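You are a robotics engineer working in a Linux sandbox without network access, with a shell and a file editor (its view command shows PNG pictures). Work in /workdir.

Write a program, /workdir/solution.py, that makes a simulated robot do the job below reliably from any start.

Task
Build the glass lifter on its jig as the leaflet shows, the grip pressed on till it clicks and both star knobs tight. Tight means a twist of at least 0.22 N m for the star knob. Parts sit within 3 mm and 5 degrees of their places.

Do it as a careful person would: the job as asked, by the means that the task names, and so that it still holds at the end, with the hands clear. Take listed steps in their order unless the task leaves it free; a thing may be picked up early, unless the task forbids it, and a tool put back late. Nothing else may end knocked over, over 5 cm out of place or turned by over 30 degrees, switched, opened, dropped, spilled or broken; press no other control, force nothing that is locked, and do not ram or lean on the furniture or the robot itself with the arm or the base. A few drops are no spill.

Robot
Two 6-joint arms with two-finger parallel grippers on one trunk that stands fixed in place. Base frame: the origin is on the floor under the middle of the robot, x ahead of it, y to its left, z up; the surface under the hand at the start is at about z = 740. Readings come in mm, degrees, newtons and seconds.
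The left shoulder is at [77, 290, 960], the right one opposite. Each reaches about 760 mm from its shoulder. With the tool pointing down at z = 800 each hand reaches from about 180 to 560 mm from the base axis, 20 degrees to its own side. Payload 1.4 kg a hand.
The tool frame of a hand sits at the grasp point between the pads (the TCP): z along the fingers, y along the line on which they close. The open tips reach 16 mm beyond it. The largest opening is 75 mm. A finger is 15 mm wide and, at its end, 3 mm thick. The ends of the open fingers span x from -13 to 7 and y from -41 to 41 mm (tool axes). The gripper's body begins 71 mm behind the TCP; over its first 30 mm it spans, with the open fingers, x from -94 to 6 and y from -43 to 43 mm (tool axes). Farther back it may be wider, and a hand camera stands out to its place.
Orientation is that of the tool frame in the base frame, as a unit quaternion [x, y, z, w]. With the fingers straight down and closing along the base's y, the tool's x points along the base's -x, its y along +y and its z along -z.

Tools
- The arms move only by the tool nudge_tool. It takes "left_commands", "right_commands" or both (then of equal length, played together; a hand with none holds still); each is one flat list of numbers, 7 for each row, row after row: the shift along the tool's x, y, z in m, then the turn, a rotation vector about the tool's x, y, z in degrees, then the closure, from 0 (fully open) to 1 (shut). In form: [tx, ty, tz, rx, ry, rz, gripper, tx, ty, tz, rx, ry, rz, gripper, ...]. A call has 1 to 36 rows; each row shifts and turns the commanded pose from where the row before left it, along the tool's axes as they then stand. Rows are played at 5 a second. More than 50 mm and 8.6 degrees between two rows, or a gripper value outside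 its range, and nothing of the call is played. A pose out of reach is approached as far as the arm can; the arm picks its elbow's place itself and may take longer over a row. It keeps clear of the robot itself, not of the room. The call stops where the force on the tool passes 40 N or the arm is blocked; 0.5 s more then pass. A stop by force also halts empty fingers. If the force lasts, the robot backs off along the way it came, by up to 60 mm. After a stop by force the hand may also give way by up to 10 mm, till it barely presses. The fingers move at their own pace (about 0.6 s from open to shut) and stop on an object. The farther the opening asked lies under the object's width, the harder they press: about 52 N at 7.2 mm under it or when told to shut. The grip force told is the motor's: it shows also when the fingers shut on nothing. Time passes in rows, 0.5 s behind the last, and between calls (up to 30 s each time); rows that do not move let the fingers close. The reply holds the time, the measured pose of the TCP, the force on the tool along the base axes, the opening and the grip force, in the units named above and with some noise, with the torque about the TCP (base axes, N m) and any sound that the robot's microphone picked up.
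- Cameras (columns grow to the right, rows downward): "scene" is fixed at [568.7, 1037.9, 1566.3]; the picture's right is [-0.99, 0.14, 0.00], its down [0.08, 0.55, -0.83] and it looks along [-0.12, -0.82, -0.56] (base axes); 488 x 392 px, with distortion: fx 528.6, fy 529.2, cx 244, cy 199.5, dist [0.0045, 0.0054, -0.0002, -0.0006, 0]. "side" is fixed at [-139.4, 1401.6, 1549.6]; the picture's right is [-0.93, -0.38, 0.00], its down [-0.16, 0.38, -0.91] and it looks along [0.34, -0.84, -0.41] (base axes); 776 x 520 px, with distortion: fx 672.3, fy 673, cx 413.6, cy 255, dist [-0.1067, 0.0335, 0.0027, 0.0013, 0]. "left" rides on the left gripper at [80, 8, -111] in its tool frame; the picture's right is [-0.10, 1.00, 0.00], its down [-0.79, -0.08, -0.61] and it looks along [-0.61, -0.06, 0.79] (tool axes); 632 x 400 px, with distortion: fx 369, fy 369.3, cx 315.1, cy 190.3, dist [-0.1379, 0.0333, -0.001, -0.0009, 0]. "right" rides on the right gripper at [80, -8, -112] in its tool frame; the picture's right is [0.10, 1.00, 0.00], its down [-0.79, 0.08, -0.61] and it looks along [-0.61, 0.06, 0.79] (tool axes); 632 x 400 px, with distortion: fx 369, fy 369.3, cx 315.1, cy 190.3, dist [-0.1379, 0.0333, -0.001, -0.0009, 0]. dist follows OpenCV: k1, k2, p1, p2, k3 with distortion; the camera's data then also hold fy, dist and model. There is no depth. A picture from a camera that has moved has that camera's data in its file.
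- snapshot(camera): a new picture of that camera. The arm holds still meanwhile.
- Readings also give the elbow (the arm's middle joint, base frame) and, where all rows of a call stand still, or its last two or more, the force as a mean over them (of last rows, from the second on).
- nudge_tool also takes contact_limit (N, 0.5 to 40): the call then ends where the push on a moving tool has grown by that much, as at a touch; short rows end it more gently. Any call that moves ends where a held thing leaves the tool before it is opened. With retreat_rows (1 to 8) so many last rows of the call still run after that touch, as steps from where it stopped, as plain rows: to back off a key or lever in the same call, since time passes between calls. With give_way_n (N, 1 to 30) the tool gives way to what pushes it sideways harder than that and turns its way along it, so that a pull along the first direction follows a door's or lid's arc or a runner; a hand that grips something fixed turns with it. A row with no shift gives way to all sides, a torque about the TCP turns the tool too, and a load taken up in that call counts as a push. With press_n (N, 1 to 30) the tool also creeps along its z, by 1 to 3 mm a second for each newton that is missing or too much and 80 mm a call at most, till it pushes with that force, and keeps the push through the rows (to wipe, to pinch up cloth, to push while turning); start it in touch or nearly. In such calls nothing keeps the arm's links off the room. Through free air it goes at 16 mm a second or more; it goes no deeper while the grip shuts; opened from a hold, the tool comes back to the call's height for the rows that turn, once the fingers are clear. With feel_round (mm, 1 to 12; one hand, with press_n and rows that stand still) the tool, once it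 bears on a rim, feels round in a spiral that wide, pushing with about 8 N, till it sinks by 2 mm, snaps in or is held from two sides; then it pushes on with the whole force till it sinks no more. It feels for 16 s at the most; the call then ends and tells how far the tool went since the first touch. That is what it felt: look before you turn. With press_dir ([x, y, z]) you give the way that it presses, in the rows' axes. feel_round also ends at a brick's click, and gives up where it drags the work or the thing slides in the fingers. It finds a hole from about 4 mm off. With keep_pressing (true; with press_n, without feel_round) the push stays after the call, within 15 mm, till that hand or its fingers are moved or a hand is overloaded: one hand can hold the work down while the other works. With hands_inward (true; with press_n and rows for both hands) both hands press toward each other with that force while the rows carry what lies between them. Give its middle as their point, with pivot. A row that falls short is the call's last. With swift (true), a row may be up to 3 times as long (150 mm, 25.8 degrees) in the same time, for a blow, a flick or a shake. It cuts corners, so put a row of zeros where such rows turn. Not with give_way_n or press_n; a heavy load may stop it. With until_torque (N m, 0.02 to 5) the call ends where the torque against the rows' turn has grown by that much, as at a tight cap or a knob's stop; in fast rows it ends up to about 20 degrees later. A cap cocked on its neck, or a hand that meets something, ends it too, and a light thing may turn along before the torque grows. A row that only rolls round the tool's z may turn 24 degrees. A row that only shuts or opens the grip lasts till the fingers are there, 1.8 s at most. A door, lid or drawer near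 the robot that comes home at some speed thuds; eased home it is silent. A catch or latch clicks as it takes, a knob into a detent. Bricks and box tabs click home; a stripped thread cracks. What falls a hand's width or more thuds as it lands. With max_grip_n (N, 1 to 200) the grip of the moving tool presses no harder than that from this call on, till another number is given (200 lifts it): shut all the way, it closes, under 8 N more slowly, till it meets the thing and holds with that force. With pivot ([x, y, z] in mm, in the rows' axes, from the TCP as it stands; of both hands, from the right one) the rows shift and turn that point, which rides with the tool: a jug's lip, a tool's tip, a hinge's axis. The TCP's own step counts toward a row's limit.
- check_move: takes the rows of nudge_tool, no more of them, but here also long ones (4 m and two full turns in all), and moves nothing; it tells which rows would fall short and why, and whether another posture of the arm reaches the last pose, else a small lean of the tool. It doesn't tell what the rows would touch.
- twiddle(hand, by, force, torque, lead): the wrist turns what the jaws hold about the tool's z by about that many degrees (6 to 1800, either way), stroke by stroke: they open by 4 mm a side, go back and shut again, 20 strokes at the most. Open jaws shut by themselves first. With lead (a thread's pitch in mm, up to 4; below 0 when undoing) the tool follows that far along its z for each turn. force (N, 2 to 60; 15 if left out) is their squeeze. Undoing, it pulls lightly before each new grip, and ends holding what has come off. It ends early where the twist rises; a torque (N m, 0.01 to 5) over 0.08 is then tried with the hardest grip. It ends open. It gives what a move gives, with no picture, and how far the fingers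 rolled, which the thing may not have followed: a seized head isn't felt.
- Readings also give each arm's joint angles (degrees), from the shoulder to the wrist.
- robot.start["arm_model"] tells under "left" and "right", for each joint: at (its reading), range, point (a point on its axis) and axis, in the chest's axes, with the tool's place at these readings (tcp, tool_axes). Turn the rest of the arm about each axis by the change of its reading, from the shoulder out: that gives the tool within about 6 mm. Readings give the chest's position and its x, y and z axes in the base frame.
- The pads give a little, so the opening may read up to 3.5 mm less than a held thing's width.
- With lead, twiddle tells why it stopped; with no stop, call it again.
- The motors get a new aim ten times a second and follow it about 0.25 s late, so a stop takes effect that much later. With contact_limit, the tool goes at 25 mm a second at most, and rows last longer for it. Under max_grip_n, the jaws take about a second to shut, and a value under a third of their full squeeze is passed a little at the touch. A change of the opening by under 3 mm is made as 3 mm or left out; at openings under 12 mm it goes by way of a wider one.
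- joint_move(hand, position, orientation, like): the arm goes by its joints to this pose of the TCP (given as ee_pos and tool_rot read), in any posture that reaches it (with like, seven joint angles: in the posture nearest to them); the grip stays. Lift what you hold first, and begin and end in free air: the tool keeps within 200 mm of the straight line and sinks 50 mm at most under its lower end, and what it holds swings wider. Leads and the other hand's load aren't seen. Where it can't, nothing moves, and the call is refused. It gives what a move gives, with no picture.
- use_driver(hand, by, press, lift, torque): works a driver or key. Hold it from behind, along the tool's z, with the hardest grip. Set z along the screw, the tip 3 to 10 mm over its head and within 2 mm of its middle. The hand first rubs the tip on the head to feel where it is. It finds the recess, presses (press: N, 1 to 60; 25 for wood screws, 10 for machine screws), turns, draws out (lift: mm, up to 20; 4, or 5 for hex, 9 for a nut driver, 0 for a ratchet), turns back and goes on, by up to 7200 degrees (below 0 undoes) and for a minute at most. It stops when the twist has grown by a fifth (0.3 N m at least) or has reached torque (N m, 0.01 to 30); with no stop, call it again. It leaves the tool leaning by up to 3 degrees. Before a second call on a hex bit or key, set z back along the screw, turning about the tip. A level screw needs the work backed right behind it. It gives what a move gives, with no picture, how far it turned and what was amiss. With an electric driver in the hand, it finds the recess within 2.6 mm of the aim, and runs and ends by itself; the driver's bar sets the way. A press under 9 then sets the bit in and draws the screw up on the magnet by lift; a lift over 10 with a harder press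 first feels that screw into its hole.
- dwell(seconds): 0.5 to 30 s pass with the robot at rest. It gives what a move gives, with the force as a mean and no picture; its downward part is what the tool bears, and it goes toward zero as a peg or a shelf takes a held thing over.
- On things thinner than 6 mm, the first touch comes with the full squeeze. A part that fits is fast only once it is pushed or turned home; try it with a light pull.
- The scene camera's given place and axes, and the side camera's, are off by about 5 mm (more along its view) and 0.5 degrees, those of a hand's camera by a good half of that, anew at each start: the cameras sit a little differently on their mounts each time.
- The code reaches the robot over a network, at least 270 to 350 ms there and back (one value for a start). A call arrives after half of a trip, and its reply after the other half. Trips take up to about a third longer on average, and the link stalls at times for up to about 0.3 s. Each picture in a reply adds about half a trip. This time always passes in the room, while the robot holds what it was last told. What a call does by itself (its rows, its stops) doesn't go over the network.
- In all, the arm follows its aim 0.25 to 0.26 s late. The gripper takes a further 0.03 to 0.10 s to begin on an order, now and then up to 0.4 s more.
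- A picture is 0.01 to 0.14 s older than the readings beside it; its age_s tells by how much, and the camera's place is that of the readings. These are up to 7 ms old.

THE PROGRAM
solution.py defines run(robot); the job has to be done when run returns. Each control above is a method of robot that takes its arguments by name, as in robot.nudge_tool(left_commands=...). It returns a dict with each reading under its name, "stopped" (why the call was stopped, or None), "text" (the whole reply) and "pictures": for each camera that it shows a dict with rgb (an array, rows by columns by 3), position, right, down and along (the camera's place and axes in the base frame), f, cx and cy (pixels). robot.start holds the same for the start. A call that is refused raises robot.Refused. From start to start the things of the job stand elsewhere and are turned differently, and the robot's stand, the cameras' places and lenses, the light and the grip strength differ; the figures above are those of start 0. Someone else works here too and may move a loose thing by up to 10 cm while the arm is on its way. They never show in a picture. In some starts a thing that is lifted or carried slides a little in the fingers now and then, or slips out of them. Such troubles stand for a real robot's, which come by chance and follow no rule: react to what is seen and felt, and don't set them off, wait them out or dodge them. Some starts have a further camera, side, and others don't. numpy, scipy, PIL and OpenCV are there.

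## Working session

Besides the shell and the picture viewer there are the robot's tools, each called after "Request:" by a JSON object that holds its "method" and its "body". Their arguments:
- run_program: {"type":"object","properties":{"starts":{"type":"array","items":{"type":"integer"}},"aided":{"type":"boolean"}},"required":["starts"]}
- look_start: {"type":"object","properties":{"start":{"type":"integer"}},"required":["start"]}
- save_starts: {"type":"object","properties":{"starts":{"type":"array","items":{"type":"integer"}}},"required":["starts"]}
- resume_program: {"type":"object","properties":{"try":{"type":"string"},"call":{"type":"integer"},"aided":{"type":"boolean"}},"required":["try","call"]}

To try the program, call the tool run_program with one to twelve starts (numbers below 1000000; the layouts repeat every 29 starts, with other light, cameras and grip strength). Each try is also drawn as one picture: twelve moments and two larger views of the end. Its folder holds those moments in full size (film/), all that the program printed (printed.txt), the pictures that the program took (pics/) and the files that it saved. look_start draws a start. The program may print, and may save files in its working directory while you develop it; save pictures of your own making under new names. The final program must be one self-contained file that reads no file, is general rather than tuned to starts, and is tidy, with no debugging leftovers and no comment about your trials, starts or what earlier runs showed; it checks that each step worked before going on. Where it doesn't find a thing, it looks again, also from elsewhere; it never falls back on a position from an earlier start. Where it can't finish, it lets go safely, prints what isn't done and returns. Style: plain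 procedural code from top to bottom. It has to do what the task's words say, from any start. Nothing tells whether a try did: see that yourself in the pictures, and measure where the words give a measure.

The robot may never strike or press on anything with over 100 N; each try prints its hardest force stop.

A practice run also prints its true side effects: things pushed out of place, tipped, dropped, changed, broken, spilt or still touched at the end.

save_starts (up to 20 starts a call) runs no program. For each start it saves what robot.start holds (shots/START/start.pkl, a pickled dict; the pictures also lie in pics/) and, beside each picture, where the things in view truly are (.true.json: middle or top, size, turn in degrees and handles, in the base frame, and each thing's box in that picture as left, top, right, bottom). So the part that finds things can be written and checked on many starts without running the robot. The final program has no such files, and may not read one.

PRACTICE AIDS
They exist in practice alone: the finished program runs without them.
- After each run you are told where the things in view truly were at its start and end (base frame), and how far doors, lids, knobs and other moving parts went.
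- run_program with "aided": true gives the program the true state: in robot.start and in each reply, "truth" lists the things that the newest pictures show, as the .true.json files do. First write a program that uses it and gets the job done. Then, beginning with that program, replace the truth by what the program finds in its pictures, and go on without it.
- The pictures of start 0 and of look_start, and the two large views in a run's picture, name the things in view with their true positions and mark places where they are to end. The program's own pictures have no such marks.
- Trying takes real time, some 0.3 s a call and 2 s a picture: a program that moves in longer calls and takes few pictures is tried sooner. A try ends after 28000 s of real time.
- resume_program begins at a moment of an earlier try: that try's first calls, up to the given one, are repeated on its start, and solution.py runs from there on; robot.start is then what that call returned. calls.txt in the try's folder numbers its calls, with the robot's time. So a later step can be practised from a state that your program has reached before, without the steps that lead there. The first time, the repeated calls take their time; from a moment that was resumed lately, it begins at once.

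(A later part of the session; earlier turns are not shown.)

```bash
cd /workdir && cat src/50_find.py src/60_plan.py
```

```text
# ------------------------------------------------------------------ finding the parts

CELL = 2.0
CORNER = np.array([130.0, -780.0])
GRID = CORNER + CELL * np.stack(np.meshgrid(np.arange(390), np.arange(690), indexing='ij'), -1)
HUES = dict(table=(0, 0), grey=(0.37, 0.16), wood=(0.92, 0.54), yellow=(1.44, 1.05), red=(1.68, 0.33))
# colour, height of the face that shows it, width of the clear margin around the part, turns to try
LOOKS = dict(jig=('warm', 0, 20, range(0, 180, 6)), body=('warm', 15, 14, range(0, 180, 6)),
             pad=('grey', 5, 12, [0]), spring=('grey', 7, 10, [0]), grip=('dark', 8, 10, range(0, 180, 10)),
             knob=('red', 14, 10, [0]))
TURNS = dict(pad=np.arange(0, 360, 4), knob=np.arange(-24, 25, 4))
COUNT = dict(pad=2, spring=2, body=1, grip=1, knob=2)


def colours(p):
    """How much each pixel looks like each material, from 0 to 1."""
    if 'colours' not in p:
        light = np.log((cv2.GaussianBlur(p['image'], (0, 0), 0.9) + 6) / TABLE_COLOUR).astype(np.float32)
        u, v = light[..., 0] - light[..., 2], light[..., 1] - light[..., 2]
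        nearest = np.argmin([(u - a) ** 2 + 2 * (v - b) ** 2 for a, b in HUES.values()], 0)
        maps = {name: (nearest == k).astype(np.float32) for k, name in enumerate(HUES)}
        maps['grey'] = np.clip((u - 0.08) / 0.16, 0, 1) * (nearest < 2)
        maps['dark'] = maps['grey'] * np.clip(1 - 3 * light.mean(2), 0, 1)
        maps['warm'] = maps['wood'] + maps['yellow']
        maps['white'] = ((nearest == 1) & (light.mean(2) > 0)).astype(np.float32)
        p['colours'] = maps
    return p['colours']


def from_above(p, places, height, images, mask=None, farthest=620.0):
    """Lays images onto level places at a height. Gives them, and which places the picture shows."""
    X = apply(inv(camera_pose(p)), np.dstack([places, np.full(places.shape[:2], height)]))
    u = project(p, X)
    seen = in_view(p, X, u, p['mask'] if mask is None else mask) & (np.linalg.norm(X, axis=2) < farthest)
    return [sample(image, u) for image in images], seen.astype(np.float32)


def footprint(kind, T, size, corner):
    """The cells that a part covers."""
    cells = np.zeros(size, np.uint8)
    for corners in SHAPE[kind]['corners']:
        hull = cv2.convexHull(((apply(T, corners)[:, 1::-1] - corner[::-1]) / CELL * 16).round().astype(np.int32))
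        cv2.fillConvexPoly(cells, hull, 1, shift=4)
    return cells


def grown(cells, mm):
    n = 2 * int(round(mm / CELL)) + 1
    return cv2.dilate(cells, cv2.getStructuringElement(cv2.MORPH_ELLIPSE, (n, n)))


def candidates(p, kind, floor, near=None, radius=0.0, most=4):
    """Places where the colours suggest a part, best first."""
    colour, height, margin, turns = LOOKS[kind]
    half = int((max(np.linalg.norm(c[:, :2], axis=1).max() for c in SHAPE[kind]['corners']) + margin + 6) / CELL)
    stride = 3 if half > 60 else 1
    half -= half % stride
    places = GRID[::stride, ::stride]
    if near is not None:
        span = np.arange(-(radius + half * CELL), radius + half * CELL, stride * CELL)
        places = near[:2] + np.dstack(np.meshgrid(span, span, indexing='ij'))
    (own, table), seen = from_above(p, places, floor + height, [colours(p)[colour], colours(p)['table']])
    matches = []
    for turn in turns:
        inside = footprint(kind, frame(rz(turn)), (2 * half + 1,) * 2, -half * CELL * np.ones(2))
        around = grown(inside, margin + 4) - grown(inside, 4)
        terms = (2 * own - 1, inside[::stride, ::stride]), (0.5 * table - 1.5 * own, around[::stride, ::stride])
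        matches.append(sum(cv2.filter2D(a * seen, -1, k / np.float32(k.sum()), borderType=0) for a, k in terms))
    best, match, found = np.argmax(matches, 0), np.max(matches, 0), []
    if near is not None:
        match[np.linalg.norm(places - near[:2], axis=2) > radius] = 0
    while len(found) < most and match.max() > 0.4:
        cell = np.unravel_index(match.argmax(), match.shape)
        found.append((frame(rz(turns[best[cell]]), [*places[cell], floor]), match[cell]))
        match[np.linalg.norm(places - places[cell], axis=2) < CELL * half] = 0
    return found


def match_part(p, kind, T, level=(1.5, 0.7), search=8.0, turns=(), mask=None, blockers=()):
    """Fits a part that rests near a pose. level: how well its height and lean are known. Adds the world pose."""
    camera, shape = camera_pose(p), SHAPE[kind]
    expected = inv(camera) @ T
    sigma = [2 * search, 2 * search, level[0], level[1], level[1], 0.01 if kind == 'spring' else 15]
    radius = np.clip(search * p['f'] / max(expected[2, 3], 80), 4, 60)
    swings = (-5, -2.5, 0, 2.5, 5) if kind in ('body', 'grip') and search > 5 else (0,)
    start = max((slide(p, expected @ frame(rz(a)), shape, radius, max(1.0, radius / 12), mask, blockers)
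                 for a in swings), key=lambda tried: tried[1])[0]
    ray = start[:3, 3]
    start[:3, 3] = ray * (expected[:3, 2] @ expected[:3, 3]) / (expected[:3, 2] @ ray)
    m = fit(p, expected, shape, sigma, start, (9, 5, 3) if kind in ('jig', 'body') else (5, 3), mask, blockers)
    if len(turns):
        start = spin(p, m['T'], shape, turns, mask, blockers)
        m = fit(p, start, shape, sigma, None, (3,), mask, blockers)
    m = fit(p, frame(expected[:3, :3] @ rz(yaw_of(inv(expected) @ m['T'])), expected[:3, 3]), shape, sigma, m['T'],
            (2.5,), mask, blockers)
    return dict(m, kind=kind, pose=camera @ m['T'])


def find(p, kind, near=None, radius=0.0, floor=TABLE):
    """The parts of a kind that a picture shows, best first."""
    found = [dict(match_part(p, kind, T, turns=TURNS.get(kind, ())), colour=colour)
             for T, colour in candidates(p, kind, floor, near, radius)]
    return sorted(found, key=lambda m: -m['score'])


def find_jig(pictures):
    """Finds the jig in the pictures and calibrates the arms on it."""
    for p in pictures:
        for T, _ in candidates(p, 'jig', JIG_TOP, most=1):
            m = match_part(p, 'jig', T, (20, 4), 20)
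            log('jig', p['hand'], m['pose'][:3, 3], m['score'], m['count'], m['share'])  #D
            if m['share'] > 0.6 and record_sighting(p, m) and 'jig' not in STATE:
                STATE['jig'] = frame(rz(yaw_of(m['pose']) % 180), [*m['pose'][:2, 3], JIG_TOP])
    if 'jig' not in STATE:
        return False
    for level, search in (((8, 2), 20), ((3, 1), 6)):
        calibrate()
        STATE['sightings'] = []
        for p in pictures:
            record_sighting(p, match_part(p, 'jig', STATE['jig'], level, search))
    calibrate()
    return True


def evidence(m):
    """How surely a match is the part: above 0.3 is good."""
    return max(0.0, m['score'] - 0.45) / 0.45 * m['colour'] * min(1.0, m['share'] + 0.1)


def take_stock(pictures, kind):
    """The loose parts of a kind that the pictures agree on, surest first."""
    groups = []
    for m in sorted((m for p in pictures for m in find(p, kind)), key=evidence, reverse=True):
        group = next((g for g in groups if apart(g[0]['pose'], m['pose']) < 18), None)
        if group is not None:
            group.append(m)
        elif evidence(m) > 0.3:
            groups.append([m])
    groups.sort(key=lambda g: -sum(map(evidence, g)))
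    log('stock', kind, [(g[0]['pose'][:2, 3].round(), round(sum(map(evidence, g)), 1)) for g in groups])  #D
    return [dict(kind=kind, pose=agreed_pose(g)) for g in groups]


def agreed_pose(matches):
    """The level pose that most of the matches share."""
    period = SYMMETRY[matches[0]['kind']] or 360
    weights = np.array([evidence(m) * (m['count'] / m['T'][2, 3]) for m in matches])
    yaws = np.array([yaw_of(m['pose']) for m in matches])
    agree = np.abs(wrap(yaws[:, None] - yaws, period)) < 6
    place = weights @ np.array([m['pose'][:3, 3] for m in matches]) / weights.sum()
    return frame(rz(yaws[(agree @ weights + 0.01 * weights).argmax()]), place)


def map_room(pictures):
    """Maps the bare table, and how high whatever else stands on it may be. The leaflet leans back from its foot."""
    bare, shown, white = (np.zeros(GRID.shape[:2], np.float32) for _ in range(3))
    for p in pictures:
        (table, paper), seen = from_above(p, GRID, TABLE, [colours(p)['table'], colours(p)['white']], farthest=750)
        bare, shown, white = bare + seen * table, shown + seen, white + seen * paper
    bare = cv2.morphologyEx((bare > 0.5).astype(np.uint8), cv2.MORPH_OPEN, np.ones((3, 3), np.uint8))
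    for thing in [*STATE['things'], dict(kind='jig', pose=STATE['jig'])]:
        bare |= grown(footprint(thing['kind'], thing['pose'], bare.shape, CORNER), 22)
    blocked = ((1 - bare) * (shown > 0) * (GRID[..., 0] > STATE['jig'][0, 3] + 40)).astype(np.uint8)
    blocked = cv2.morphologyEx(blocked, cv2.MORPH_OPEN, np.ones((25, 25), np.uint8))
    paper = cv2.morphologyEx(blocked * (white > 0.4 * shown), cv2.MORPH_CLOSE, np.ones((41, 41), np.uint8))
    depth = np.cumsum(blocked, 0) * CELL
    leans = (paper * (depth < 40)).sum(0) > 10
    STATE['bare'] = bare
    heights = blocked * np.where(leans, np.minimum(10 + 1.45 * depth, 275), 275)
    STATE['room'] = TABLE + grown(heights.astype(np.float32), 10)


# ------------------------------------------------------------------ planning

ROUND = range(0, 360, 15)
# pinch: height of the pinched faces' middle; tips: lowest height of the finger tips; turns of the hand on the
# part; offsets along it; squeeze in N; slant: the pitch of the hand that costs one point
GRASP = dict(pad=dict(pinch=17, tips=9, width=12.0, turns=(0, 90, 180, 270), offsets=(0,), squeeze=200, slant=22),
             spring=dict(pinch=7.5, tips=2.5, width=24.9, turns=ROUND, offsets=(0,), squeeze=20, slant=22),
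             body=dict(pinch=39.6, tips=26, width=21.7, turns=(0, 180), offsets=(0, -20, 20), squeeze=200, slant=15),
             grip=dict(pinch=7.5, tips=2.5, width=29.0, turns=(0, 180), offsets=(0, -18, 18, -36), squeeze=30, slant=15),
             knob=dict(pinch=12.6, tips=4, width=41.0, turns=ROUND, offsets=(0,), squeeze=200, slant=15))
DEPTH = dict(pad=36, spring=11, body=22, grip=11, knob=14)
WEIGHT_OF = dict(pad=0.6, spring=0.0, body=2.0, grip=0.2, knob=0.2)
TOP = dict(pad=STUD_TOP, spring=SPRING_TOP, body=SHOULDER_TOP, grip=GRIP_TOP, knob=KNOB_TOP)
# the edge by which a part is drawn over the table: half its straight length, radius, height; height of the tips
HOOK = dict(pad=(0, 8.5, 22, 10), spring=(0, 12.5, 12.5, 4), body=(35, 11, 48, 36), grip=(35, 14.5, 13, 4),
            knob=(0, 20.5, 17, 5))
PITCHES = (0, 8, 16, 23, 29, 35, 40, -10, -20, -30)
GAP = 16.0
SHELF = 140.0


def hand_points(h, width):
    """Points on the outside of the gripper, its camera and the wrist, in the tool frame."""
    z = np.array([16, 11, 6, 0, -7, -14, -24, -36, -51, -68])
    back, thick = np.interp(-z, [-16, 14, 51, 68], [-9, -28, -53, -80]), np.interp(-z, [-16, 14, 51], [2, 6.5, 23])
    fingers = [(x, f * (width / 2 + y), level) for level, b, t in zip(z, back, thick)
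               for x in (7.5, b / 2 + 3.75, b) for y in (0, t) for f in (1, -1)]
    wide = max(43, width / 2 + 23)
    body = itertools.product(np.linspace(-94, 7, 5), np.linspace(-wide, wide, 5), (-69, -101))
    camera = itertools.product((35, 64, 96), 8 * SIDE[h] + np.array([-18, 0, 18]), (-94, -130))
    wrist = [circle(45, level, -44, 8) for level in (-140, -190, -240)]
    return np.vstack([fingers, list(body), list(camera), *wrist])


def load_points(kind):
    return np.vstack([corners[::max(1, len(corners) // 40)] for corners in SHAPE[kind]['corners']])


def map_at(cells, X):
    index = np.clip(((X[:, :2] - CORNER) / CELL).round().astype(int), 0, np.array(cells.shape) - 1)
    return cells[index[:, 0], index[:, 1]]


def clearance(X, ignore=(), most=25.0):
    """The least distance of points from the room, the jig and the parts."""
    least = min(most, (X[:, 2] - map_at(STATE['room'], X)).min())
    for thing in [*STATE['things'], dict(kind='jig', pose=STATE['jig'])]:
        if any(thing is other for other in ignore):
            continue
        shape, Y = SHAPE[thing['kind']], apply(inv(thing['pose']), X)
        for corners, planes in zip(shape['corners'], shape['planes']):
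            near = Y[((Y > corners.min(0) - least) & (Y < corners.max(0) + least)).all(1)]
            if len(near):
                least = min(least, (near @ planes[:, :3].T + planes[:, 3]).max(1).min())
        if least < 0:
            break
    return least


def grasp_pose(kind, turn, pitch, offset):
    """The tool's pose on a part."""
    g = GRASP[kind]
    depth = (g['pinch'] - g['tips'] - 8 * abs(np.sin(np.radians(pitch)))) / np.cos(np.radians(pitch))
    return frame(rz(turn)) @ pointing([offset, 0, g['pinch']], 0, pitch) @ shift([1, 0, depth - 16])


def off_shelf(h, q):
    """How far the hand stays in front of the robot's own shelf."""
    corners = [(96, -20, -130), (96, 20, -130), (96, -20, -94), (96, 20, -94), (-94, -45, -70), (-94, 45, -70),
               (7, -60, -70), (7, 60, -70)]
    return apply(forward(h, q), corners)[:, 0].min() - SHELF


def strain(h, poses):
    """The cost of the worst of some tool poses: high near the joints' limits, infinite out of reach."""
    worst = 0.0
    for T in poses:
        q = joints_for(h, T)
        if q is None or off_shelf(h, q) < 0:
            return np.inf
        margin = np.minimum(q - LOW, HIGH - q) / [20, 20, 25, 8, 30, 20]
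        worst = max(worst, 1.5 * (np.clip(1 - margin, 0, 1) ** 2).sum() + (q[5] / 170) ** 2 + (q[0] / 70) ** 2)
    return worst


def pose_cost(h, T, hover, width, ignore):
    """The cost of working at a tool pose that is reached from a hover pose."""
    cost = strain(h, (T, hover))
    if cost < np.inf:
        points = hand_points(h, width)
        free = clearance(np.vstack([apply(between(T, hover, s), points) for s in (0, 0.2, 0.5, 1)]), ignore)
        aside = clearance(apply(shift([0, 0, 7]) @ T, points), ignore)
        cost += np.inf if free < 1 else max(0, 9 - aside) / 3
    return cost


def backed_off(T, mm):
    return T @ shift([0, 0, -mm])


def raised(T, mm):
    return shift([0, 0, mm]) @ T


def hold_costs(h, thing, pose, taking):
    """The cost of each way to hold a part at a pose, by turn, pitch and offset."""
    kind = thing['kind']
    g = GRASP[kind]
    costs = np.zeros((len(g['turns']), len(PITCHES), len(g['offsets'])))
    for index in np.ndindex(costs.shape):
        T = pose @ grasp_pose(kind, g['turns'][index[0]], PITCHES[index[1]], g['offsets'][index[2]])
        costs[index] = pose_cost(h, T, backed_off(T, 55) if taking else raised(T, 55), g['width'] + GAP, [thing])
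    return costs


def best_move(thing, goal, exact, taking=None):
    """The cheapest way to move a part to a goal in one go: cost, hand and grasp. exact: the goal is on the jig."""
    kind, best = thing['kind'], (np.inf, None, None)
    g = GRASP[kind]
    for h in HANDS:
        take = hold_costs(h, thing, thing['pose'], True) if taking is None else taking[h]
        if take.min() == np.inf:
            continue
        put = hold_costs(h, thing, goal, False)
        awkward = (np.array(PITCHES)[:, None] / (g['slant'] if exact else 30)) ** 2 + (np.array(g['offsets']) / 25) ** 2
        costs = take + awkward + (put if kind == 'pad' else put.min(0))
        turn, pitch, offset = np.unravel_index(costs.argmin(), costs.shape)
        if costs.min() < best[0]:
            best = costs.min(), h, grasp_pose(kind, g['turns'][turn], PITCHES[pitch], g['offsets'][offset])
    return best


def elbow_room(thing):
    """For each cell, how far the bare table around it is free of all but this part."""
    free = STATE['bare'] * (STATE['room'] <= TABLE)
    for other in [*STATE['things'], dict(kind='jig', pose=STATE['jig'])]:
        if other is not thing:
            free = free * (1 - footprint(other['kind'], other['pose'], free.shape, CORNER))
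    return cv2.distanceTransform(np.pad(free.astype(np.uint8), 1), cv2.DIST_L2, 5)[1:-1, 1:-1] * CELL


def free_spots(thing, goal):
    """Places on the bare table where a part can be set down on its way to a goal, the handiest first."""
    size = np.linalg.norm(load_points(thing['kind'])[:, :2], axis=1).max()
    width = elbow_room(thing)
    reach = [[np.linalg.norm(GRID - shoulder(h)[:2], axis=2) if np.linalg.norm(T[:2, 3] - shoulder(h)[:2]) < 680 else 9e3
              + 0 * width for h in HANDS] for T in (thing['pose'], goal)]
    cost = sum((np.abs(np.array(pair) - 390).min(0) / 90) ** 2 for pair in reach)
    cost = cost + np.linalg.norm(GRID - goal[:2, 3], axis=2) / 400 + np.clip(size + 50 - width, 0, None) / 20
    cost[(width < size + 14) | (GRID[..., 0] < 250)] = np.inf
    spots = []
    while len(spots) < 4 and cost.min() < np.inf:
        spots.append(GRID[np.unravel_index(cost.argmin(), cost.shape)])
        cost[np.linalg.norm(GRID - spots[-1], axis=2) < 70] = np.inf
    return spots


def plan_move(thing, goal):
    """Plans a part's way to the jig: cost, hand, grasp, and a pose on the table if it has to be regripped there."""
    taking = {h: hold_costs(h, thing, thing['pose'], True) for h in HANDS}
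    best = (*best_move(thing, goal, True, taking), None)
    if best[0] > 4.5 and min(costs.min() for costs in taking.values()) < np.inf:
        turns = dict(pad=(0, 90, 180, 270), grip=(0, 45, 90, 135), body=(0,)).get(thing['kind'], (0,))
        for spot, turn in itertools.product(free_spots(thing, goal), turns):
            stop = frame(goal[:3, :3] @ rz(turn), [*spot, TABLE])
            cost, h, grasp = best_move(thing, stop, False, taking)
            if cost + 2 < best[0]:
                start, thing['pose'] = thing['pose'], stop
                cost += 2 + best_move(thing, goal, True)[0]
                thing['pose'] = start
                best = min(best, (cost, h, grasp, stop), key=lambda plan: plan[0])
    return best


def rake_pose(thing, R, pull):
    """Where shut fingers, turned as R, go down behind a part to draw it along."""
    T = thing['pose']
    half, radius, height, tips = HOOK[thing['kind']]
    slant = abs(T[:3, 0] @ pull) * (half > 0)
    depth = min((radius + 12 * slant) / np.sqrt(1.001 - slant ** 2), half + radius)
    corners = np.array([[-9, 0, 16], [7, 0, 16]]) @ R.T
    lowest = corners[:, 2].min()
    rise = max(0.0, (height - tips - corners[:, 2].mean() + lowest) / -R[2, 2])
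    touch = R @ [-1 - 0.3 * rise, 0, 16 - rise]
    return frame(R, T[:3, 3] - (depth + 12) * pull - touch * [1, 1, 0] + (tips - lowest) * UP)


def plan_rake(thing):
    """Plans how to draw a part nearer over the table: cost, hand, turn of the tool, way and length of the pull."""
    kind, pose, best = thing['kind'], thing['pose'], (np.inf, None, None, None, None)
    free, lengths, points = elbow_room(thing), np.arange(0, 161, 10.0), apply(pose, load_points(kind))
    for h, lean, roll, aside, swerve in itertools.product(HANDS, (20, 30, 38, 45, 51, 56, 61), range(-105, 106, 15),
                                                          (-20, 0, 20), (0, -12, 12)):
        out = (pose[:3, 3] - shoulder(h)) * [1, 1, 0]
        R = rz(np.degrees(np.arctan2(out[1], out[0])) + aside) @ ry(-lean) @ rz(roll) @ FLIP
        pull = rz(swerve) @ unit(R[:, 1] * [1, 1, 0]) * -np.sign(R[:, 1] @ out)
        slant = np.degrees(np.arcsin(abs(pose[:3, 0] @ pull))) * (HOOK[kind][0] > 0)
        start = rake_pose(thing, R, pull)
        if 38 < slant < 78 or strain(h, [start]) == np.inf:
            continue
        gaps = np.array([map_at(free, points + length * pull).min() for length in lengths])
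        distances = np.linalg.norm(out + lengths[:, None] * pull, axis=1)
        worth = np.where(np.minimum.accumulate(gaps) >= min(gaps[0], 12), distances[0] - distances.clip(470), 0)
        worth = worth / 12 - lengths / 100 - np.clip(24 - gaps, 0, None) / 8
        length = lengths[worth.argmax()]
        cost = (lean / 40) ** 2 + (swerve / 10) ** 2 + (min(slant, 30) / 18) ** 2 - worth.max()
        if length and cost < best[0]:
            cost += max(pose_cost(h, T, raised(T, 35), 0, [thing])
                        for T in (shift(s * pull) @ start for s in np.linspace(0, length + 8, 4)))
            best = min(best, (cost, h, R, pull, length), key=lambda plan: plan[0])
    return best


def route(h, goal, width):
    """A joint path to a tool pose that keeps the hand and its load clear, and as low as that allows."""
    arm = ARM[h]
    start, end = arm['q'], joints_for(h, goal, 4)
    if end is None:
        raise Failed('a pose is out of reach')
    points, ignore = np.vstack([hand_points(h, width), hand_points(h, arm['width'])]), []
    if arm['held']:
        points, ignore = np.vstack([points, apply(arm['in hand'], load_points(arm['held']['kind']))]), [arm['held']]
    tried = []
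    for lift, tuck in itertools.product((0, 4, 8, 14, 22, 32), (0, 1)):
        up = np.array([0, -lift * (1 + tuck), lift * tuck * 1.2, lift * (1 - 0.2 * tuck), 0, 0])
        stops = [start, *(np.clip(q + up, np.minimum(LOW, q), np.maximum(HIGH, q)) for q in (start, end)), end]
        legs = [np.linspace(a, b, 2 + int(np.abs(b - a).max() / 3))[1:] for a, b in zip(stops, stops[1:])]
        path = np.vstack(legs)
        free = [min(clearance(apply(true_chain(h, q)[2], points), ignore), off_shelf(h, q) + 16) for q in (start, *path)]
        tried.append((min(free) - min(16, free[0], free[-1]), path))
        if tried[-1][0] > -1.5:
            break
    spare, path = max(tried, key=lambda option: option[0])
    log(h, 'route', len(tried), spare)  #D
    if spare < -12:
        raise Failed('there is no clear way for the %s hand' % h)
    return path
```

```bash
cd /workdir && cat src/70_look.py src/80_handle.py
```

```text
# ------------------------------------------------------------------ looking around

PARK = {h: pointing([240, 490 * SIDE[h], 950], 40 * SIDE[h]) for h in HANDS}
# place of the tool, its yaw and its pitch
SURVEY = dict(left=[((360, 270, 960), 85, 0), ((370, 430, 955), -90, 0), ((400, 260, 980), 5, 10),
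                    ((370, 150, 955), -90, 0), ((400, 90, 950), -25, 12), ((380, 200, 950), -50, 0)],
              right=[((340, -380, 960), -85, 0), ((360, -510, 955), 72, 0), ((400, -360, 980), -10, 10),
                     ((370, -230, 955), 90, 0), ((400, -170, 950), 25, 12), ((380, -280, 950), 50, 0)])


def travel(h, goal, width=None):
    """Takes a hand to a pose by a clear way; the other hand makes room first."""
    arm = ARM[h]
    if goal is not PARK[h]:
        park(OTHER[h])
    arm['parked'] = goal is PARK[h]
    width = arm['asked'] if width is None else width
    return follow(h, route(h, goal, width), 16 if arm['held'] else 28, width)


def park(h):
    if not ARM[h]['parked']:
        travel(h, PARK[h])


def first_look():
    """Looks over the table with both hands, high above everything on it."""
    pictures = [develop(h, STATE['robot'].start['pictures'][h]) for h in HANDS]
    for h in HANDS:
        follow(h, [joints_for(h, PARK[h], 8)], 28)
    for h in HANDS:
        for view in SURVEY[h]:
            follow(h, [joints_for(h, pointing(*view), 8)], 28, OPEN if view is SURVEY[h][-1] else 0.0)
            pictures.append(snapshot(h))
        follow(h, [joints_for(h, PARK[h], 8)], 28, 0.0)
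        fit_mount(h, [p for p in pictures if p['hand'] == h])
        ARM[h].update(parked=True, lens=pictures[-2])
    return pictures


def shown_from(p, camera, places):
    X = apply(inv(camera), places)
    return in_view(p, X, project(p, X), p['mask']) * np.clip((640 - np.linalg.norm(X, axis=1)) / 240, 0, 1)


def look_around(places, wanted, views):
    """Yields pictures, each from where a hand's camera shows most of the wanted places not shown before."""
    places, options = np.c_[places, np.full(len(places), TABLE)], []
    for h, bearing, reach, turn, pitch in itertools.product(HANDS, range(-60, 61, 15), (260, 340, 420),
                                                            range(-105, 106, 35), (0, 15)):
        T = pointing(shoulder(h) + rz(bearing) @ [reach, 0, -35], bearing + turn, pitch)
        if strain(h, [T]) < 3 and abs(T[1, 3]) < 560 and clearance(apply(T, hand_points(h, 0))) > 20:
            options.append((h, T, shown_from(ARM[h]['lens'], T @ ARM[h]['mount'], places)))
    for _ in range(views):
        h, T, shown = options.pop(int(np.argmax([option[2] @ wanted for option in options])))
        wanted = wanted * (1 - 0.85 * shown)
        travel(h, T, 0.0)
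        yield snapshot(h)


def is_known(m, but=None):
    return any(t is not but and t['kind'] == m['kind'] and apart(t['pose'], m['pose']) < 18 for t in STATE['things'])


def on_jig(T):
    x, y, _ = np.abs(apply(inv(STATE['jig']), T[:3, 3]))
    return x < 195 and y < 60


def spot(p, thing, near, radius):
    """The best match of a loose part in a picture, on the table or on the jig, or None."""
    found = [m for floor in (TABLE, JIG_TOP) for m in find(p, thing['kind'], near, radius, floor)
             if on_jig(m['pose']) == (floor == JIG_TOP) and evidence(m) > 0.3 and not is_known(m, thing)]
    return max(found, key=evidence, default=None)


def search(thing, likely):
    """Finds a part that is not where it was, looking first around some likely places."""
    places = GRID[5::10, 5::10].reshape(-1, 2)
    off = np.linalg.norm(places[:, None] - np.array(likely)[None, :, :2], axis=2).min(1)
    inside = (STATE['room'][5::10, 5::10].ravel() <= TABLE) & (places[:, 0] < 800) & (np.abs(places[:, 1] + 100) < 620)
    for p in look_around(places, inside * (0.004 + np.exp(-(off / 110) ** 4)), 12):
        m = spot(p, thing, None, 0.0)
        show('search', p, m)  #D
        if m is not None:
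            thing['pose'] = m['pose']
            return
    raise Failed('a %s cannot be found' % thing['kind'])


def survey():
    """Finds the jig and the parts, calibrates the arms and maps the room."""
    pictures = first_look()
    if not find_jig(pictures):
        raise Failed('the jig cannot be found')
    missing = []
    for kind, count in COUNT.items():
        found = take_stock(pictures, kind)[:count]
        STATE['things'] += found
        missing += [dict(kind=kind)] * (count - len(found))
    map_room(pictures)
    unseen = GRID[(STATE['bare'] == 0) & (GRID[..., 0] > STATE['jig'][0, 3] - 180)][::200]
    for thing in map(dict, missing):
        search(thing, unseen)
        STATE['things'].append(thing)


# ------------------------------------------------------------------ taking and setting down

def nearest_turn(kind, T, like):
    """Of a part's equivalent poses, the one that is turned most like another pose."""
    turn = yaw_of(inv(T) @ like)
    return T @ frame(rz(turn - wrap(turn, SYMMETRY[kind]) if SYMMETRY[kind] else turn))


def neighbours(p, thing):
    """The other parts and their poses in a picture, for what they hide."""
    camera = inv(camera_pose(p))
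    return [(camera @ other['pose'], SHAPE[other['kind']]) for other in STATE['things']
            if other is not thing and apart(other['pose'], thing['pose']) < 280]


def recheck(p, thing):
    """Fits a loose part where it should lie, or else nearby. Gives the match or None."""
    kind = thing['kind']
    level = (2.0, 0.8) if lean_of(thing['pose']) < 2.5 else (3.0, 3.0)
    m = match_part(p, kind, thing['pose'], level, 9, TURNS.get(kind, ()), None, neighbours(p, thing))
    if m['score'] < 0.62 or m['count'] < 25:
        log('recheck failed', kind, m['score'], m['count'])  #D
        show('recheck', p, m)  #D
        m = spot(p, thing, thing['pose'][:3, 3], 130)
    return m


def look_at(h, thing, likely):
    """Brings a loose part's pose up to date. False if the hand had to leave to find it."""
    p = snapshot(h)
    m = recheck(p, thing)
    show('look_' + thing['kind'], p, m)  #D
    if m is None:
        search(thing, [likely[:3, 3]])
        return False
    thing['pose'] = nearest_turn(thing['kind'], m['pose'], likely)
    log(h, 'look', thing['kind'], untwist(inv(likely) @ thing['pose']), m['score'], m['count'])  #D
    return True


def take(h, thing, grasp):
    """Picks a part up. False if it lay elsewhere or did not come along; its pose is then up to date."""
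    arm, kind = ARM[h], thing['kind']
    g = GRASP[kind]
    goal, planned = thing['pose'] @ grasp, thing['pose']
    low = max(24, TOP[kind] - g['tips'] + 8)
    for back in (low + 40, low):
        if back > low:
            travel(h, backed_off(goal, back), g['width'] + GAP)
        else:
            go_straight(h, backed_off(goal, back), 10)
        if not look_at(h, thing, planned):
            return False
        grip_on = thing['pose'] @ frame(rz(yaw_of(inv(thing['pose']) @ planned))) if len(g['turns']) > 4 else thing['pose']
        goal = grip_on @ grasp
        if apart(goal, planned @ grasp) > 12 or abs(yaw_of(inv(planned) @ grip_on)) > 8 or joints_for(h, goal, 3) is None:
            return False
    go_straight(h, goal, 5)
    settle(h, goal, [0, 0, 10], (1.0, 1.0, 2.0, 2.0), 5)
    before = tool_pose(h)
    width = set_fingers(h, 0.0, 7, max_grip_n=g['squeeze'])
    log(h, 'closed', width, 'error', untwist(inv(goal) @ before), 'after', untwist(inv(goal) @ tool_pose(h)))  #D
    if abs(width - g['width'] + 1) > 4.5:
        let_go(h, g['width'] + GAP, backed_off(goal, low + 40))
        return False
    in_hand = inv(before) @ thing['pose']
    in_hand[1, 3] -= apply(in_hand, [*grasp[:2, 3], g['pinch']])[1]
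    arm.update({'held': thing, 'in hand': in_hand, 'first in hand': in_hand, 'hold width': width, 'hold score': None,
                'weight': WEIGHT_OF[kind], 'trail': [before[:3, 3]]})
    go_straight(h, raised(tool_pose(h), 58 if on_jig(thing['pose']) else 28), 6)
    check_hold(h, snapshot(h))
    return True


def rake(thing):
    """Draws a part that lies too far away nearer, with shut fingers, and finds where it came to lie."""
    cost, h, R, pull, length = plan_rake(thing)
    log('rake', thing['kind'], cost, h, pull, length)  #D
    if h is None:
        raise Failed('a %s lies out of reach' % thing['kind'])
    planned = thing['pose']
    travel(h, raised(rake_pose(thing, R, pull), 35), 0.0)
    if not look_at(h, thing, planned):
        return
    start = rake_pose(thing, R, pull)
    end = shift((length + 8) * pull) @ start
    if apart(thing['pose'], planned) > 15 or any(joints_for(h, T, 3) is None for T in (start, end)):
        return
    go_straight(h, raised(start, 14), 6)
    go_straight(h, start, 3)
    settle(h, start, [0, 0, 16], (2.0, 1.2, 4.0, 4.0), 4)
    go_straight(h, end, 6)
    show('raked', snapshot(h))  #D
    go_straight(h, shift(35 * UP - 8 * pull) @ end, 6)
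    thing['pose'] = shift(length * pull) @ thing['pose']
    look_at(h, thing, thing['pose'])


def let_go(h, width, away):
    """Opens the fingers and leaves straight."""
    ARM[h].update(held=None, weight=0.0, press=0.0)
    play(h, [neutral(h, ARM[h]['q'])] * 5, [width] * 5, max_grip_n=200)
    go_straight(h, away, 7)


def fit_held(h, p):
    """Fits the held part in the hand's own picture. It can slide along the pads and swing between them."""
    arm = ARM[h]
    kind, in_hand = arm['held']['kind'], arm['in hand']
    shape, to_camera = SHAPE[kind], inv(arm['mount'])

    def fit_near(pose, spread, start=None):
        to_part = adjoint(inv(pose) @ shift([0, 0, 10]))
        prior = np.linalg.inv(to_part @ np.diag(np.square(spread)) @ to_part.T)
        if kind == 'spring':
            ray = np.r_[unit(inv(to_camera @ pose)[:3, 3]), 0, 0, 0]
            prior += 30 * np.outer(ray, ray) + np.diag([0, 0, 0, 1, 1, 1e4])
        return fit(p, to_camera @ pose, shape, prior, start, (9, 5, 3, 2.5) if spread[0] > 1 else (3, 2.5))

    spread = [3, 1, 4, 1, 1.5, 1] if kind == 'spring' else [4, 1, 4, 2, 6, 3]
    m, before = fit_near(in_hand, spread), arm['hold score']
    if before:
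        same = fit_near(in_hand, [0.2, 0.2, 0.2, 0.2, 0.3, 0.2])
        m = same if same['score'] > max(m['score'], before) - 0.14 else m
    enough, margin = min(0.72, (before or 0.85) - 0.2), 0.1
    for swing, sunk in itertools.product((0, -8, 8, -16, 16, -30, 30, -45, 45, -60, 60), (0, 0.35, 0.7)):
        if m['score'] > (enough if abs(swing) < 20 else 0.55):
            break
        pose = frame(ry(swing), [0, 0, 10]) @ shift([0, 0, -10]) @ in_hand @ shift([0, 0, -sunk * DEPTH[kind]])
        start = slide(p, to_camera @ pose, shape, 36, 3)[0]
        if kind == 'knob':
            start = spin(p, start, shape, TURNS[kind])
        tried = fit_near(pose, spread, start)
        if tried['score'] > m['score'] + margin:
            m, margin = tried, 0.0
    return m


def check_hold(h, p):
    """Measures how the part sits in the hand."""
    arm = ARM[h]
    m = fit_held(h, p)
    log(h, 'held', arm['held']['kind'], arm['width'], untwist(arm['mount'] @ m['T'] @ inv(arm['in hand'])), m['score'], m['count'])  #D
    STATE['last held'] = m  #D
    show('held', p, m)  #D
    arm['trail'].append(tool_pose(h)[:3, 3])
    if m['score'] < 0.45:
        raise Slipped(h)
    arm.update({'in hand': arm['mount'] @ m['T'], 'hold score': m['score']})
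    if np.abs(untwist(inv(arm['first in hand']) @ arm['in hand']) / [9, 9, 0.55 * DEPTH[arm['held']['kind']], 14, 14, 90]).max() > 1:
        raise Slipped(h)


def best_turn(h, goal):
    """The turn of the held part, among those that fit its place, at which the hand sets it down most easily."""
    arm = ARM[h]
    thing = arm['held']
    g = GRASP[thing['kind']]
    turns = [frame(rz(a)) for a in (g['turns'] if thing['kind'] != 'pad' else (0,))]
    poses = [goal @ turn @ inv(arm['in hand']) for turn in turns]
    costs = [min(pose_cost(h, raised(T, 3), raised(T, 55), g['width'] + 10, [thing]), 20 + strain(h, [T])) for T in poses]
    log(h, 'best turn', min(costs))  #D
    return turns[int(np.argmin(costs))]


def release(h):
    """Lets the held part go where it stands, and leaves upward."""
    arm = ARM[h]
    thing = arm['held']
    thing['pose'] = tool_pose(h) @ arm['in hand']
    let_go(h, GRASP[thing['kind']]['width'] + 12, raised(tool_pose(h), 58))


def set_down(h, place):
    """Sets the held part down on the table and looks how it lies."""
    arm = ARM[h]
    thing = arm['held']
    travel(h, raised(place @ inv(arm['in hand']), 28))
    go_straight(h, place @ inv(arm['in hand']), 4)
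    bear(h, 3.0)
    release(h)
    thing['pose'] = frame(rz(yaw_of(thing['pose'])), [*thing['pose'][:2, 3], TABLE])
    look_at(h, thing, thing['pose'])
```

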